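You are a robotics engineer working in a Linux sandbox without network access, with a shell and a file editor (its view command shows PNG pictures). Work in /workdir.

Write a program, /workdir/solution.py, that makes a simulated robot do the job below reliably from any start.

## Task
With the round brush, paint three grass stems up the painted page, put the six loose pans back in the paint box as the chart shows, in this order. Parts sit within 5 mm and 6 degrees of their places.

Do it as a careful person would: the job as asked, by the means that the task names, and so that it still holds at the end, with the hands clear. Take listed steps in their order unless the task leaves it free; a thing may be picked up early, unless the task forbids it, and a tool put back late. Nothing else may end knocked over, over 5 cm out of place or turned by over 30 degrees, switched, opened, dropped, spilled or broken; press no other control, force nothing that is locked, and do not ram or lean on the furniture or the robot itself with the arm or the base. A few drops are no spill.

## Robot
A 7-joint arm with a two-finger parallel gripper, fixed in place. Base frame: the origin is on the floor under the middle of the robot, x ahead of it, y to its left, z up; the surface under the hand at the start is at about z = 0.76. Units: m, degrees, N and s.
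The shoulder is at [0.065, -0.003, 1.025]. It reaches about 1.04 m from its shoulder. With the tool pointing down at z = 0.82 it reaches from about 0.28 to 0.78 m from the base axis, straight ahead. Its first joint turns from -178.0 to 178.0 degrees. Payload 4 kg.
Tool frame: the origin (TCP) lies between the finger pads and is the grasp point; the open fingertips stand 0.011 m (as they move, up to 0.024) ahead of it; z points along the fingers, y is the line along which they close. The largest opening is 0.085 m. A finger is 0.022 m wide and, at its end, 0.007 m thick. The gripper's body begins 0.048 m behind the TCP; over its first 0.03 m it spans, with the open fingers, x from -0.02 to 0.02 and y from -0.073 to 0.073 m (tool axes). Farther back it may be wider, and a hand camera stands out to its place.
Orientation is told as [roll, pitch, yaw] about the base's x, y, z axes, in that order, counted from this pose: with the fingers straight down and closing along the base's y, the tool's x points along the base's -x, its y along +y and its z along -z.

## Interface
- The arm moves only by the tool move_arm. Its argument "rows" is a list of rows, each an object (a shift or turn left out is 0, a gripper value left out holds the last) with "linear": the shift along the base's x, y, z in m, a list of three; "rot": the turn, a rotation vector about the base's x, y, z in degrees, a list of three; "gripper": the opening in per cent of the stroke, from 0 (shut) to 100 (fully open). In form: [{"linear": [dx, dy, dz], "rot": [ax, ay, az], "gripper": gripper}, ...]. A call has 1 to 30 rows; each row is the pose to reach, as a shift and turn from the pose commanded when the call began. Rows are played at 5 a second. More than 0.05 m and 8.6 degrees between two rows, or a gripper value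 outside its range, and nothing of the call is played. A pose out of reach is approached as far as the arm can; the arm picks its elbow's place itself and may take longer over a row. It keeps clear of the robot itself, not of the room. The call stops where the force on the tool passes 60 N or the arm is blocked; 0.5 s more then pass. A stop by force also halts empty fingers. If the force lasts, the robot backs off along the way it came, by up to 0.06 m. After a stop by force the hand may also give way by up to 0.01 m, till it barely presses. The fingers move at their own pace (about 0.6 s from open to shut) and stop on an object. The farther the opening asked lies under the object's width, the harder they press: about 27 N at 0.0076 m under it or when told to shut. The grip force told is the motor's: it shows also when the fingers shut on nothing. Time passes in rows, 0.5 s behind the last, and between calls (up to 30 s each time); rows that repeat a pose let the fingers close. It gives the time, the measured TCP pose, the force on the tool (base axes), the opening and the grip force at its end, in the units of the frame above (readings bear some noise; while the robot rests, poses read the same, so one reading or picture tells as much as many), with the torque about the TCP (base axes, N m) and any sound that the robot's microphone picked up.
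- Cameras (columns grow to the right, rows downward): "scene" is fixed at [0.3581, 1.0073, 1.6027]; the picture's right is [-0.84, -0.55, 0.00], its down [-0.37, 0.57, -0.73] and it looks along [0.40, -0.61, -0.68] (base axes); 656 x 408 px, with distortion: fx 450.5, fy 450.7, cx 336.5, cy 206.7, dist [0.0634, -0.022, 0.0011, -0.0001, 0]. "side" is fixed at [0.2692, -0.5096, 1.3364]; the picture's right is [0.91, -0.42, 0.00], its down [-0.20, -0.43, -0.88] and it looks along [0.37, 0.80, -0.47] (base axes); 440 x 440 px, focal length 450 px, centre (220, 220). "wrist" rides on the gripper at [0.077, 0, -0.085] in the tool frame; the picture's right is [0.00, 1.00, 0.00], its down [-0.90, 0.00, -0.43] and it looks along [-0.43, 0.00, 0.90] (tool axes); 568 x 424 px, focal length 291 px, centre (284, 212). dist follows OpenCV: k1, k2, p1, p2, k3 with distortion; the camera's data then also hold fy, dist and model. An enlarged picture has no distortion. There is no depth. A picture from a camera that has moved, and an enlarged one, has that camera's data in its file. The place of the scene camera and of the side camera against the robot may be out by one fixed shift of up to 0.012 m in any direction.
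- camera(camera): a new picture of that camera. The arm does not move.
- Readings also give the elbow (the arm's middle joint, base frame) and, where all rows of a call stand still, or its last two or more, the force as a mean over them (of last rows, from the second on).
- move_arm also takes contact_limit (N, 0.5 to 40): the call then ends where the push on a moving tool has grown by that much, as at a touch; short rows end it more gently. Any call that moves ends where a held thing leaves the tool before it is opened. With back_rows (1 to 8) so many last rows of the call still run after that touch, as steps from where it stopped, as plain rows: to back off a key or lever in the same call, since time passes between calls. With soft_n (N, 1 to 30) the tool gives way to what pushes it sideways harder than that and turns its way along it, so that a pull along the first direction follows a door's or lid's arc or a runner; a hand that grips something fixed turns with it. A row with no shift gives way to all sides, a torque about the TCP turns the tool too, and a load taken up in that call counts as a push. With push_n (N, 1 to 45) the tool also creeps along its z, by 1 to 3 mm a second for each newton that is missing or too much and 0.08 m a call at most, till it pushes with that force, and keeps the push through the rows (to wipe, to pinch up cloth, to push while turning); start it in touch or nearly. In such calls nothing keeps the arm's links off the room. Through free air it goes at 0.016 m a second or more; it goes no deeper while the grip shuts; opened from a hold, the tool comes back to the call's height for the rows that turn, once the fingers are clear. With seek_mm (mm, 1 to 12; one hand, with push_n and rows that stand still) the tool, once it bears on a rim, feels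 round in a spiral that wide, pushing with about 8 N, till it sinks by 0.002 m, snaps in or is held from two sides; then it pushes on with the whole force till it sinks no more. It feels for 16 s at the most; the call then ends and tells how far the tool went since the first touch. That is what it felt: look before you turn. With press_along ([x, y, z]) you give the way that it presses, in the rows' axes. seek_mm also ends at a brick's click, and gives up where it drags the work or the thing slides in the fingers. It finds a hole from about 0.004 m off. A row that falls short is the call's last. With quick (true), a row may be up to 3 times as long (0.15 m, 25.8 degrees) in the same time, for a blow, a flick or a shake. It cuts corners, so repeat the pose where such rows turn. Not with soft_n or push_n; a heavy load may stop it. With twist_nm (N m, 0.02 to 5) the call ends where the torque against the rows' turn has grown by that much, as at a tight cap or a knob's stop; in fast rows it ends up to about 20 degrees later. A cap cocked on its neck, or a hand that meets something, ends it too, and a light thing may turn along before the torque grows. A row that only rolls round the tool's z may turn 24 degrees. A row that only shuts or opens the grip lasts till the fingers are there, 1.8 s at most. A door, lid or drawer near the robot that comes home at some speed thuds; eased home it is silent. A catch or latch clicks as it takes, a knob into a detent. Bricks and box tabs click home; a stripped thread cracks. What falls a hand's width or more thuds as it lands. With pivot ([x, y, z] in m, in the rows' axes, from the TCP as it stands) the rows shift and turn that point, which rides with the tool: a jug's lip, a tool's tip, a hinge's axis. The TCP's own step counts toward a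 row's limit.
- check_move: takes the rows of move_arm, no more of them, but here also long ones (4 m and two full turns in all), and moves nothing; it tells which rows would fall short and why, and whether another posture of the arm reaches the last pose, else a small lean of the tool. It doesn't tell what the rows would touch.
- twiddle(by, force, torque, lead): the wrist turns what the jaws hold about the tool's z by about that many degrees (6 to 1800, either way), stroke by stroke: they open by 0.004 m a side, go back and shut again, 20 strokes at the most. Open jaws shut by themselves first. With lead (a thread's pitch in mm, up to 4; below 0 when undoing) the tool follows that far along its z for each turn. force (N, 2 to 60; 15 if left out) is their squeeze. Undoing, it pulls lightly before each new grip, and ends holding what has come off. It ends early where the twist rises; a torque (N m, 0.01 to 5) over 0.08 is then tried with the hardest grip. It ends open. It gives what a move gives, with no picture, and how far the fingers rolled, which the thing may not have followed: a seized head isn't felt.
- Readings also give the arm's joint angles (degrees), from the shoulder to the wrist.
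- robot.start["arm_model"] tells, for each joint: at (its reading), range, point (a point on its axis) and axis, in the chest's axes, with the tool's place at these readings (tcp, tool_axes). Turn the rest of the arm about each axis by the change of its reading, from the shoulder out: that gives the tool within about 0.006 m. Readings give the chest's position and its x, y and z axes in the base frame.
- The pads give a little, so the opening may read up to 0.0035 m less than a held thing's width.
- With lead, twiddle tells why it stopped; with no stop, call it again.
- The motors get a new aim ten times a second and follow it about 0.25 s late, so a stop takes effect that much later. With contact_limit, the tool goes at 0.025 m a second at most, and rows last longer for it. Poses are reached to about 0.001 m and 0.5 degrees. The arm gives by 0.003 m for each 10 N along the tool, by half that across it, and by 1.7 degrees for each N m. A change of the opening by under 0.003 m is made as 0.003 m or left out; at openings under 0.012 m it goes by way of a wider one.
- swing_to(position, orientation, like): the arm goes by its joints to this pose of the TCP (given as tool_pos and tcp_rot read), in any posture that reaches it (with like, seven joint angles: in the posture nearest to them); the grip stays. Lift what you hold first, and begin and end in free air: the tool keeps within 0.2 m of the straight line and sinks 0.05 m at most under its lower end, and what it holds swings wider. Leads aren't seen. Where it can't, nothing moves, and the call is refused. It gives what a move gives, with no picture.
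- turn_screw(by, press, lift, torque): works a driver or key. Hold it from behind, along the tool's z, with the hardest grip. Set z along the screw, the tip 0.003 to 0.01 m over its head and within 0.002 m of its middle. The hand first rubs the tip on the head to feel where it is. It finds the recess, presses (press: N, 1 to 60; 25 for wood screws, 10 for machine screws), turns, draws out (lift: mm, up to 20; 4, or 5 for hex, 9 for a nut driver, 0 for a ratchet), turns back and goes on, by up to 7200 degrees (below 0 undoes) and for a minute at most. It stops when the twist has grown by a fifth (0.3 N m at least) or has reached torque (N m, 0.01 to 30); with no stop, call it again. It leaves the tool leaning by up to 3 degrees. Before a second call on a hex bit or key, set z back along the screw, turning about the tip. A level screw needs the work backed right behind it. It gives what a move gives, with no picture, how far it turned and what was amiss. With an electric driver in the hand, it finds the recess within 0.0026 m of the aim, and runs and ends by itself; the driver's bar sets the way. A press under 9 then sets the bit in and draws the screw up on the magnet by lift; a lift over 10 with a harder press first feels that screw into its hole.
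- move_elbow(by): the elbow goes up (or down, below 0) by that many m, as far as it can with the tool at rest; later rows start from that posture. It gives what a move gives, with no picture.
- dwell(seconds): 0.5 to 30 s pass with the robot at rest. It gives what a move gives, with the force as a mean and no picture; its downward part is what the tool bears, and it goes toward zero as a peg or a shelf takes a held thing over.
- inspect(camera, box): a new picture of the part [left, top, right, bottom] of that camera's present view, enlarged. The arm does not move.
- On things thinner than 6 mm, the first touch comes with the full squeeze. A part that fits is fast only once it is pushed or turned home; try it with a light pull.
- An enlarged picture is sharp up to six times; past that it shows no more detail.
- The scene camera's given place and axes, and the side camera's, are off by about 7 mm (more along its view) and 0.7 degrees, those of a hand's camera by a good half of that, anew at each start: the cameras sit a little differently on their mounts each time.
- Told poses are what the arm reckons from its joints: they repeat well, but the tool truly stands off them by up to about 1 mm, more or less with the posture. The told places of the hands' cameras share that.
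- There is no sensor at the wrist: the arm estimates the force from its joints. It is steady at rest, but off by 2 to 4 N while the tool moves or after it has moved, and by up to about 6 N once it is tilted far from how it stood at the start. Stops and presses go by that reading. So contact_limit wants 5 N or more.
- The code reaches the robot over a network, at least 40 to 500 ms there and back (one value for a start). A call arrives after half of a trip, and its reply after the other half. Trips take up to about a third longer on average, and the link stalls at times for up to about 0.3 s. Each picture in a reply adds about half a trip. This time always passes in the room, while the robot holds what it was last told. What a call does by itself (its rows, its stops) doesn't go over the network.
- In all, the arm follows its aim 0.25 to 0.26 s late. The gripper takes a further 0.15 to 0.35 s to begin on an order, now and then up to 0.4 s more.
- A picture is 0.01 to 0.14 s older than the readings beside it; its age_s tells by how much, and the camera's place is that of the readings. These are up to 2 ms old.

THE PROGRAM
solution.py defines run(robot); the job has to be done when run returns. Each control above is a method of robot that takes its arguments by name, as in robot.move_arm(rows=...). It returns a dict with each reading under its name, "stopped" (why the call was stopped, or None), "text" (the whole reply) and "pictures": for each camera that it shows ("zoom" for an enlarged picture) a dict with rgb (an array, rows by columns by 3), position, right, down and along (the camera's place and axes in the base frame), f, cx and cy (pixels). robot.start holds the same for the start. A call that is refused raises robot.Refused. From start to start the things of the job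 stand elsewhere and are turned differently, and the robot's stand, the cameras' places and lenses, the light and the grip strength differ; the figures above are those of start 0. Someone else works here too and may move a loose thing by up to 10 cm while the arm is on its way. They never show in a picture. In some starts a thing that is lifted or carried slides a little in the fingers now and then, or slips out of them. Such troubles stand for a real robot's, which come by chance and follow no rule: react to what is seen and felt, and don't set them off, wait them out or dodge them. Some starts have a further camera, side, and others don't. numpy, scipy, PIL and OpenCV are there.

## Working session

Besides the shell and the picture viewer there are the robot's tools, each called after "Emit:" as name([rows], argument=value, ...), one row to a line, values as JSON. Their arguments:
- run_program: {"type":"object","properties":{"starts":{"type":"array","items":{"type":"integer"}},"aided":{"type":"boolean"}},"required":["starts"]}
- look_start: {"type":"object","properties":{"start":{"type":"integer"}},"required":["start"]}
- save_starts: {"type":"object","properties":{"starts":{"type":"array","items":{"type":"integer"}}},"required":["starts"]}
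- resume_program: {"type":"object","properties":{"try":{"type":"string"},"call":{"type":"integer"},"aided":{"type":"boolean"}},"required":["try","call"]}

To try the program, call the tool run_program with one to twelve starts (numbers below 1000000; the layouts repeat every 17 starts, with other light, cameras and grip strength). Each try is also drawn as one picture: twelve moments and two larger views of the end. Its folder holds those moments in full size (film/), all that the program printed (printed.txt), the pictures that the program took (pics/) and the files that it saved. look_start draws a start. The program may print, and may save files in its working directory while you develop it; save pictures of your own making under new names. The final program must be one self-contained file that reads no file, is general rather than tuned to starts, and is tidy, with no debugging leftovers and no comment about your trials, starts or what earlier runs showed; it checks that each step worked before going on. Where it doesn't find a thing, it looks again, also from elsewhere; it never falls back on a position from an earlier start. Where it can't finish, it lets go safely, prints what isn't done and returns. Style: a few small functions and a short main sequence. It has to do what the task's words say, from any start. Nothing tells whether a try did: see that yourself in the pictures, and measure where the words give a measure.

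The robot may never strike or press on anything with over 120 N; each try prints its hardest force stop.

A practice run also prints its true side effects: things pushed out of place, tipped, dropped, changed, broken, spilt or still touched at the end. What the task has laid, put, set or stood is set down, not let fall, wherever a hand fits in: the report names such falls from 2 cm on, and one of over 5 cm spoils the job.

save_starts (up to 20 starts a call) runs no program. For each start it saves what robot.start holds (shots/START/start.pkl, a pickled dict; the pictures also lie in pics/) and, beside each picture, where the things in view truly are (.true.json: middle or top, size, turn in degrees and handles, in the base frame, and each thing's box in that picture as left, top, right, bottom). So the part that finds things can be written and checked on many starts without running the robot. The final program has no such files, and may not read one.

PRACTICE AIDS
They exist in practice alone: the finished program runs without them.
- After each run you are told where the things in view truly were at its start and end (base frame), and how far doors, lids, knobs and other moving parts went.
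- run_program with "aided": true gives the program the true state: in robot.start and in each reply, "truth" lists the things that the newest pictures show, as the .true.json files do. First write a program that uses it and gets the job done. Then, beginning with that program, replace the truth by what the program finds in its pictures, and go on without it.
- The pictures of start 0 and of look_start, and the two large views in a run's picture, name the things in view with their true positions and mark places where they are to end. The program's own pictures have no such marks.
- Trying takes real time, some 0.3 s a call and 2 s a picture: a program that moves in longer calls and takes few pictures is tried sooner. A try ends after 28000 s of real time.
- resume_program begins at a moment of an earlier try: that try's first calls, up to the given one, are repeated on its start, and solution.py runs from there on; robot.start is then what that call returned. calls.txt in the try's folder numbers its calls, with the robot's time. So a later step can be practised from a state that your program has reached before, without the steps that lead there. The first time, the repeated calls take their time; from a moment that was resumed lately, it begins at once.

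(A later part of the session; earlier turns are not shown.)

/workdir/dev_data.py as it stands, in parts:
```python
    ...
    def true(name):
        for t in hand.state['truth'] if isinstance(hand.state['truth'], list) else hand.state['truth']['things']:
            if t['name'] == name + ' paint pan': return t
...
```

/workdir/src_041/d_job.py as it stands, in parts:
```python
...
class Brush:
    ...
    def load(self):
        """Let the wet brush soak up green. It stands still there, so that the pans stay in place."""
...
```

View /workdir/m1.png

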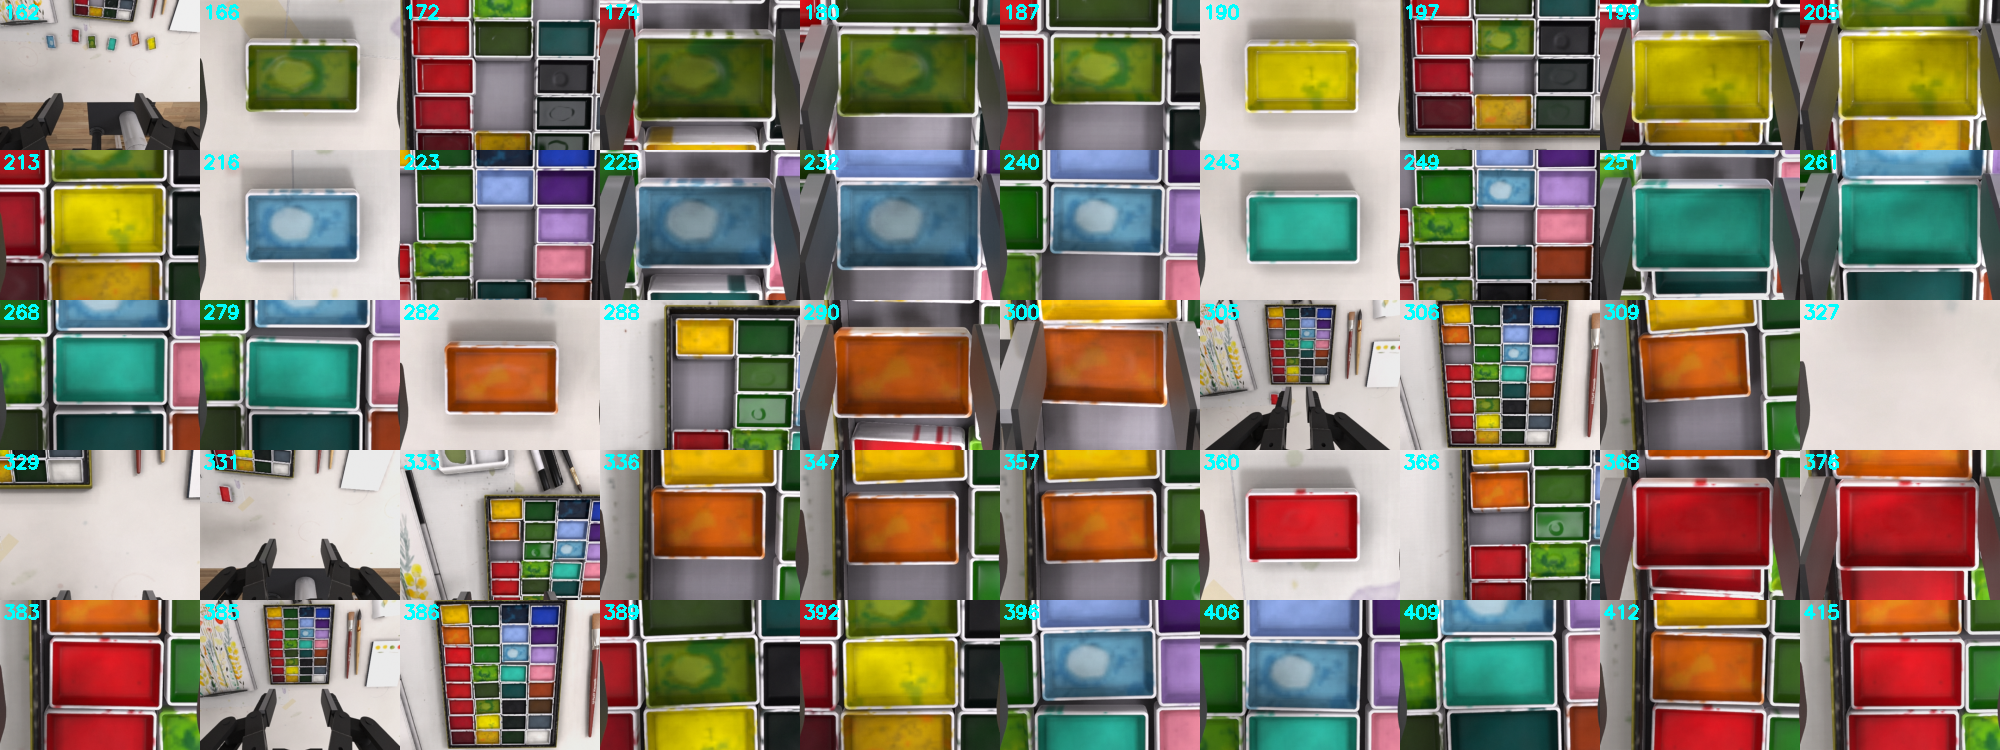

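View /workdir/m2.png

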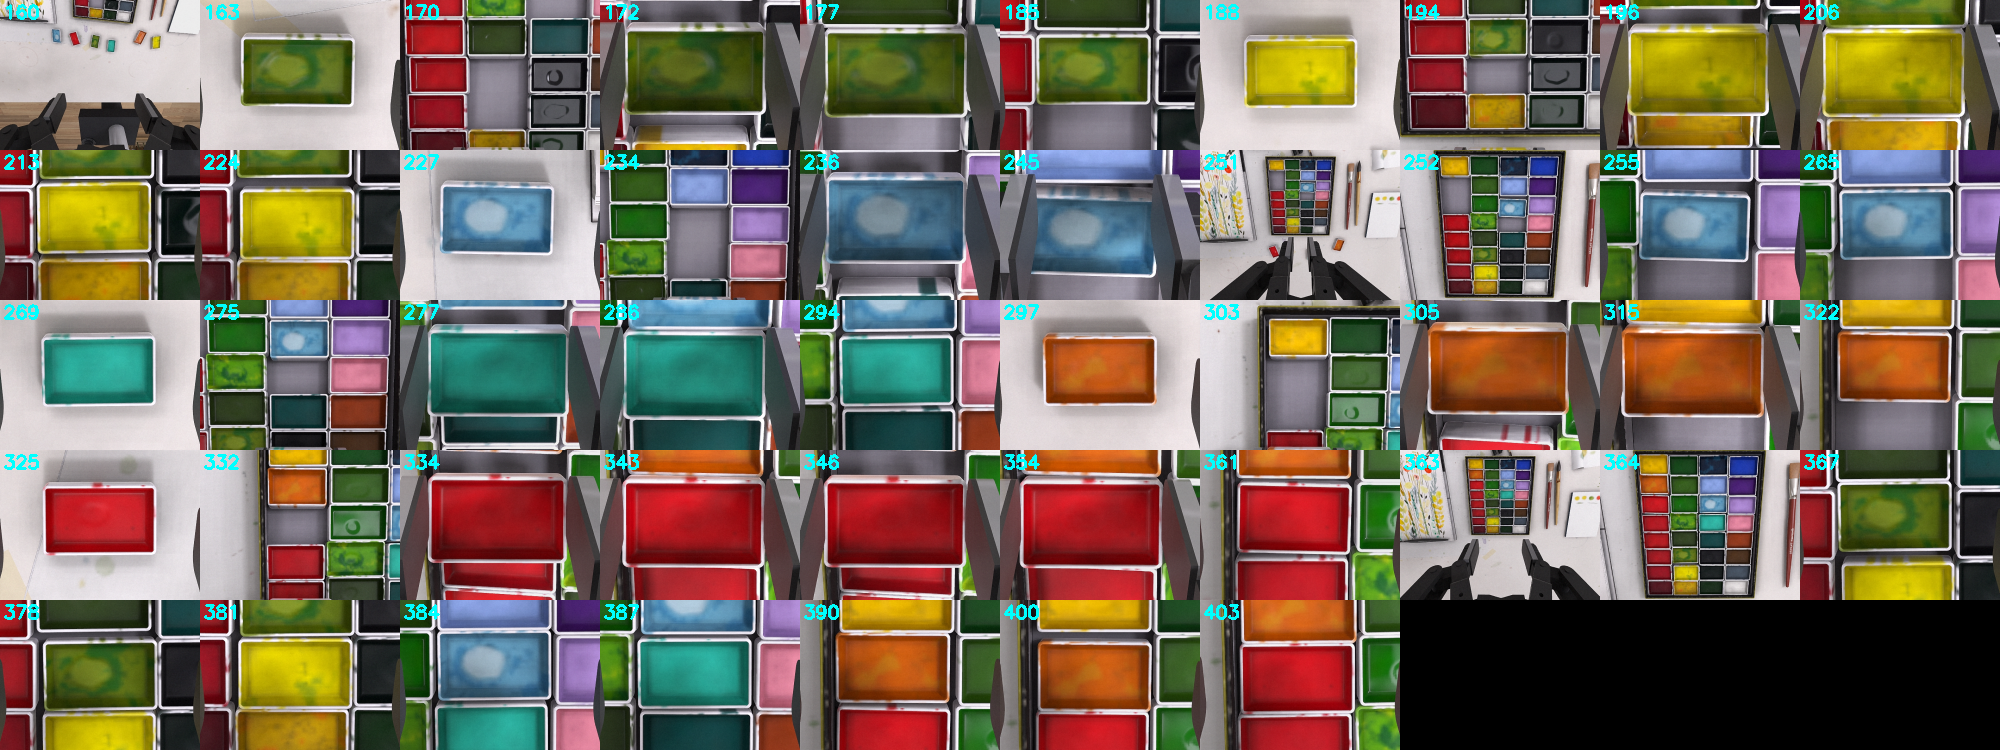

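View /workdir/m3.png

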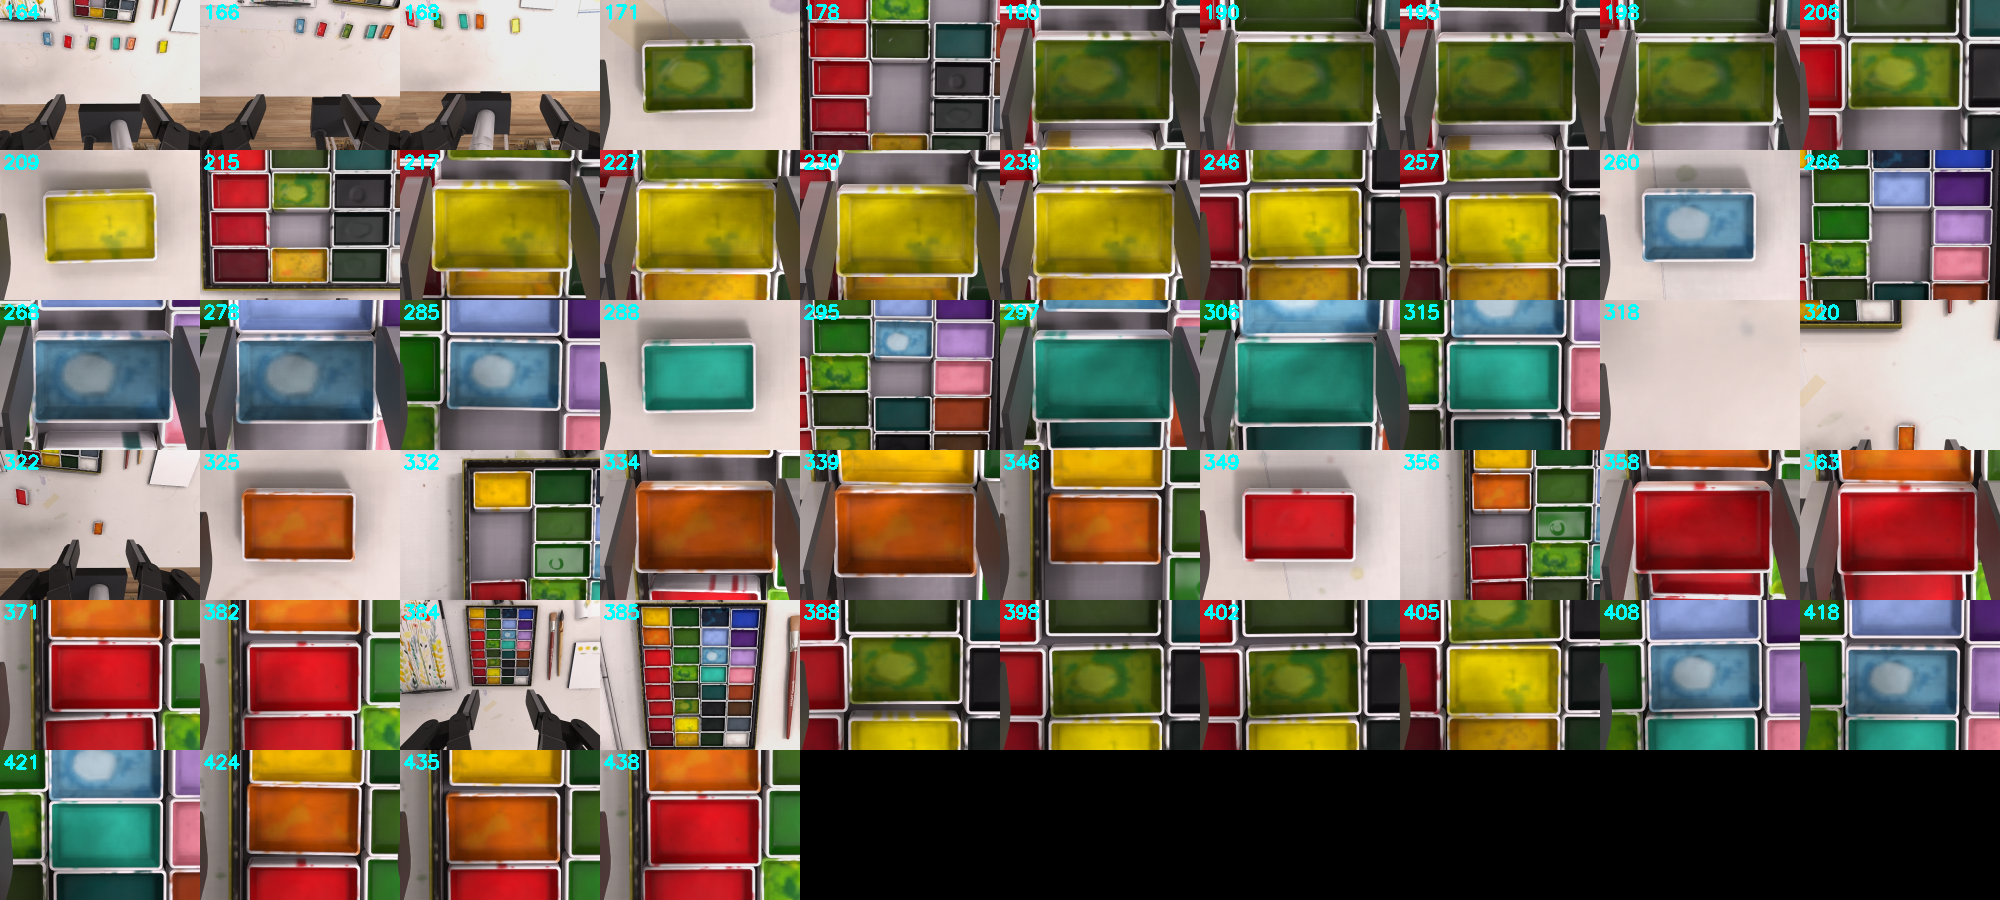

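View /workdir/m4.png

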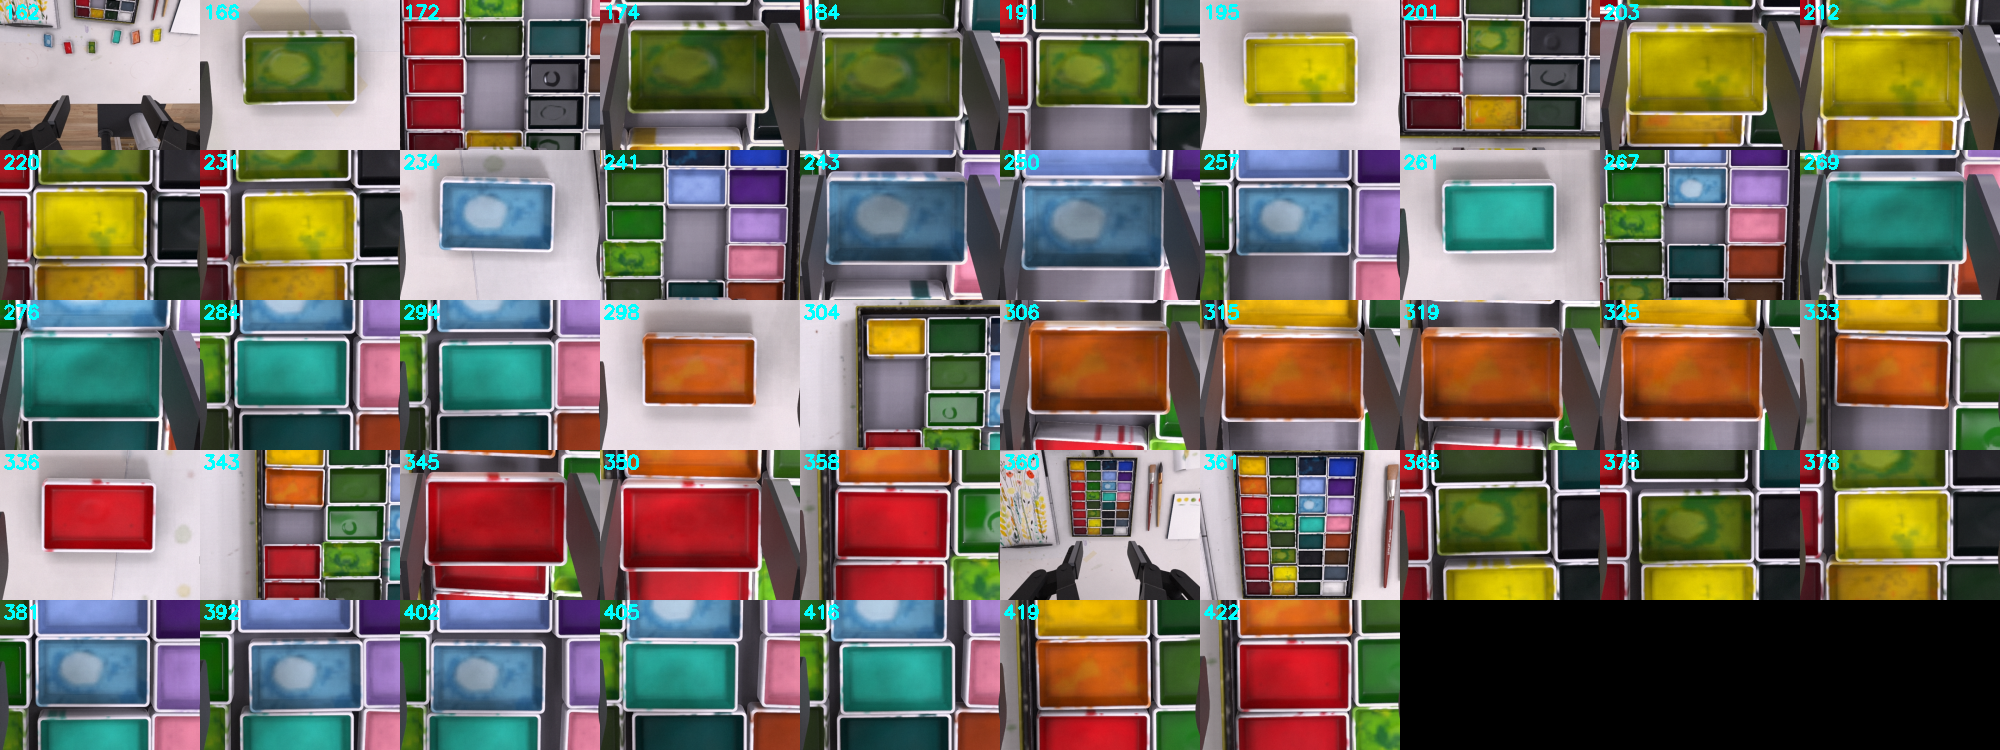

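View /workdir/m5.png

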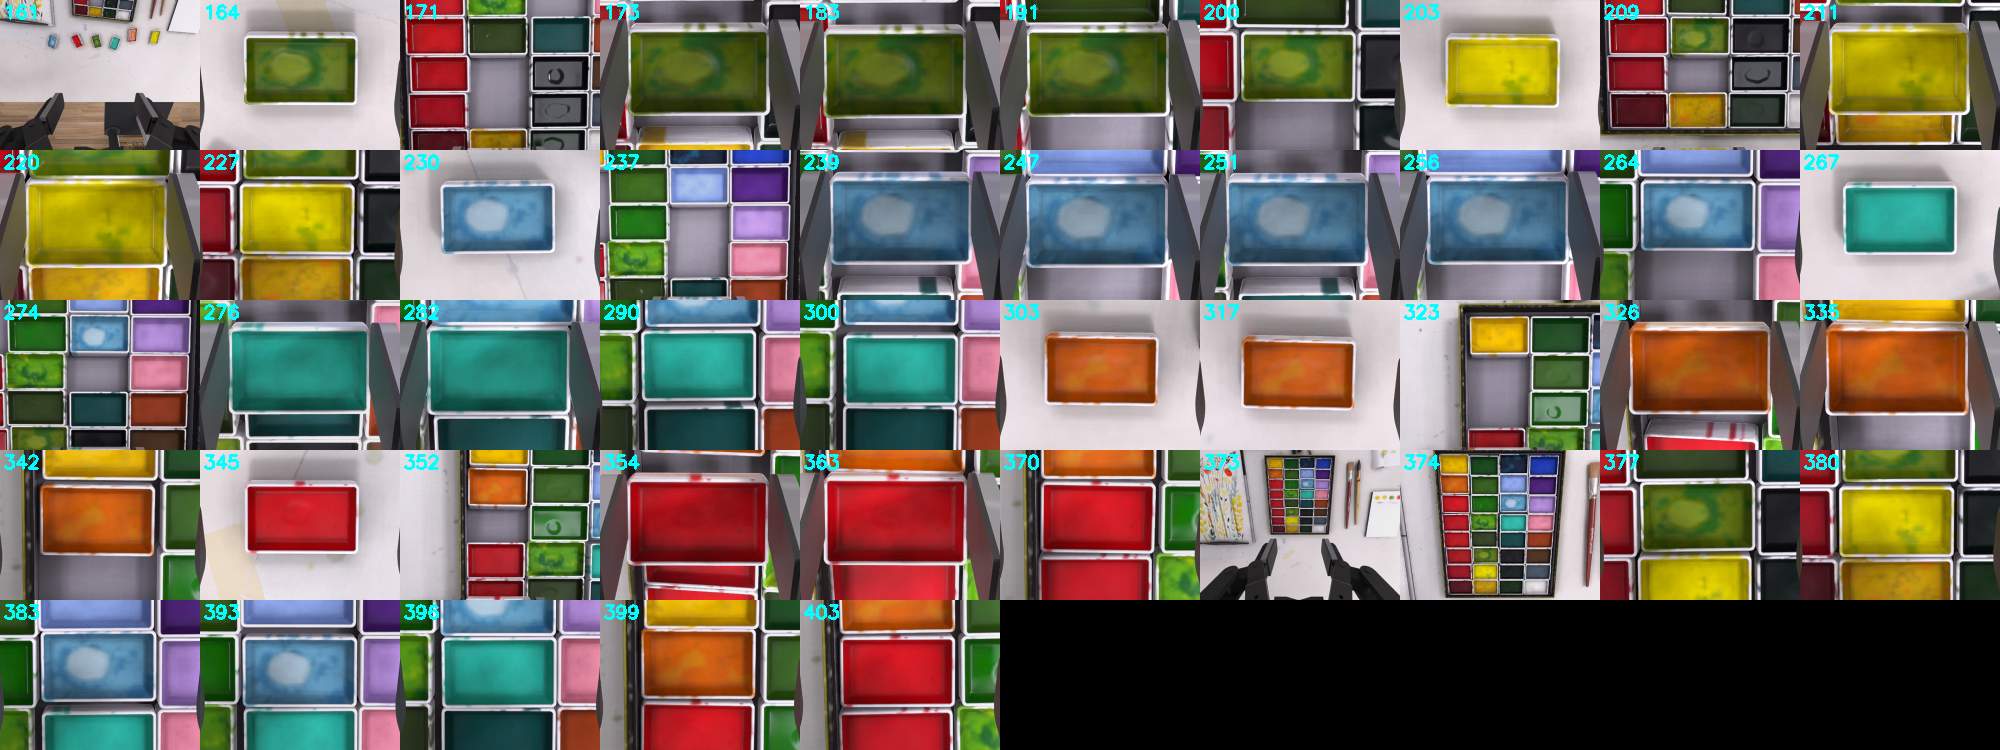

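```bash
cd /workdir && python - <<'E'
import numpy as np
nom=np.array([(0.815,0.239),(0.788,0.242),(0.703,0.2045),(0.676,0.207),(0.780,0.152),(0.753,0.155)])
names='orange scarlet olive lemon sky mint'.split()
R={119:[(.817,.241),(.789,.244),(.704,.205),(.676,.209),(.78,.155),(.752,.158)],
120:[(.767,.191),(.739,.193),(.654,.155),(.626,.159),(.73,.102),(.703,.107)],
121:[(.718,.29),(.69,.293),(.605,.254),(.576,.258),(.68,.202),(.653,.204)],
122:[(.766,.19),(.739,.194),(.653,.155),(.627,.159),(.73,.103),(.703,.105)],
123:[(.767,.239),(.739,.243),(.652,.206),(.625,.209),(.73,.153),(.702,.155)],
130:[(.818,.289),(.79,.292),(.703,.255),(.676,.256),(.78,.202),(.753,.205)],
124:[(.815,.29),(.787,.294),(.703,.257),(.675,.26),(.782,.202),(.752,.206)],
125:[(.766,.14),(.738,.142),(.653,.104),(.625,.108),(.73,.053),(.703,.056)],
126:[(.815,.241),(.789,.244),(.705,.204),(.677,.209),(.782,.152),(.754,.156)],
127:[(.717,.193),(.689,.194),(.602,.157),(.576,.16),(.681,.107),(.653,.109)],
128:[(.717,.239),(.689,.243),(.601,.203),(.574,.205),(.679,.154),(.651,.153)],
129:[(.815,.14),(.788,.143),(.702,.104),(.675,.107),(.782,.052),(.754,.056)]}
for s,p in R.items():
    d=np.array(p)-nom; d-=np.round(d.mean(0)/0.05)*0.05
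    e=np.linalg.norm(d,axis=1)*1000; print(s,e.round(1),names[e.argmax()])
E
python - <<'E'
import json,glob
for f in glob.glob('/workdir/shots/8/pics/000_*.true.json'):
    j=json.load(open(f))
    print(f,[k for k in j])
    for t in j['things']:
        if 'box' in t['name'] or 'place' in t['name']: print(t)
    for k in j:
        if k!='things': print(k,str(j[k])[:900])
E
```

```text
119 [2.8 2.2 1.1 2.  3.  3.2] mint
120 [2.8 1.4 1.1 2.  0.  2. ] orange
121 [3.2 2.2 2.1 1.  0.  1. ] orange
122 [1.4 2.2 0.5 2.2 1.  0. ] scarlet
123 [2.  1.4 1.8 2.2 1.  1. ] lemon
130 [3.  2.  0.5 1.  0.  0. ] orange
124 [1.  2.2 2.5 3.2 2.  1.4] lemon
125 [1.4 0.  0.5 1.4 1.  1. ] orange
126 [2.  2.2 2.1 2.2 2.  1.4] scarlet
127 [4.5 2.2 2.7 3.  5.1 4. ] sky
128 [2.  1.4 2.5 2.8 2.2 2.8] lemon
129 [1.  1.  1.1 1.  2.  1.4] sky
/workdir/shots/8/pics/000_wrist.true.json ['time_s', 'things']
time_s 0.0
/workdir/shots/8/pics/000_side.true.json ['time_s', 'things']
time_s 0.0
/workdir/shots/8/pics/000_scene.true.json ['time_s', 'things']
time_s 0.0
```

```bash
cd /workdir && cmp solution.py runs/041_start119/solution.py && cmp solution.py runs/042_start129/solution.py && echo "identical to tested"; grep -nE "open\(|imread|imwrite|truth|sleep|log\(|TODO|debug" solution.py; grep -n "#" solution.py | cut -c1-150; python - <<'E'
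import ast,re
s=open('solution.py').read(); t=ast.parse(s)
names={n.name for n in ast.walk(t) if isinstance(n,(ast.FunctionDef,ast.ClassDef))}|{n.id for n in ast.walk(t) if isinstance(n,ast.Name) and isinstance(n.ctx,ast.Store)}
print('unused:',[n for n in names if len(re.findall(r'\b'+n+r'\b',s))<2])
E
tail -12 solution.py
```

```text
identical to tested
11:# Heights and sizes of the things, in m.
22:BRUSH_SHAPE = ([0, 0.008, 0.015, 0.041, 0.055, 0.072, 0.090, 0.135, 0.182],  # way from the tip
23:               [0, 0.005, 0.0035, 0.005, 0.010, 0.012, 0.012, 0.010, 0.005])  # thickness there
25:# How unlike itself a paint may look from another side, see colour_gap.
28:# The stems: how long, how far from the page's lower edge, and where across the page.
31:# What a fit of a pan may change: 0-2 its place, 3-5 its turn, 6 the seeming width of its rim.
76:# Places on the hand, and how it holds things (the tool's pose in the thing's frame).
78:NARROW, WIDE = 0.018, 0.056  # openings that fit into a pan and round it
79:FINGER_CORNER = np.array([-0.011, 0, 0.0218])  # with the fingers as wide apart as a pan is long
80:NARROW_CORNER = np.array([-0.011, 0, 0.0232])  # with the fingers inside its hollow
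92:# ---------------------------------------------------------------- seeing
309:        return np.append(np.array(off) * [2000, 1000, 0], x[3:6] * [2, 2, 30])  # a roll looks like a turn of the box
417:# ---------------------------------------------------------------- moving
514:# ---------------------------------------------------------------- finding the things
554:        self.untouched = np.logical_and.accumulate(self.filled[::-1])[::-1]  # no loose pan will push these
608:# ---------------------------------------------------------------- painting
761:# ---------------------------------------------------------------- putting the pans back
unused: ['__matmul__', 'run', '__call__']


def run(robot):
    hand, undone = Hand(robot), []
    try:
        desk = Desk(hand)
        undone += paint_stems(hand, desk)
        undone += put_pans_back(hand, desk)
    except Trouble as trouble:
        undone.append(f'the job was broken off ({trouble})')
    hand.leave()
    print('Not done: ' + '; '.join(undone) if undone else 'Done.')
```

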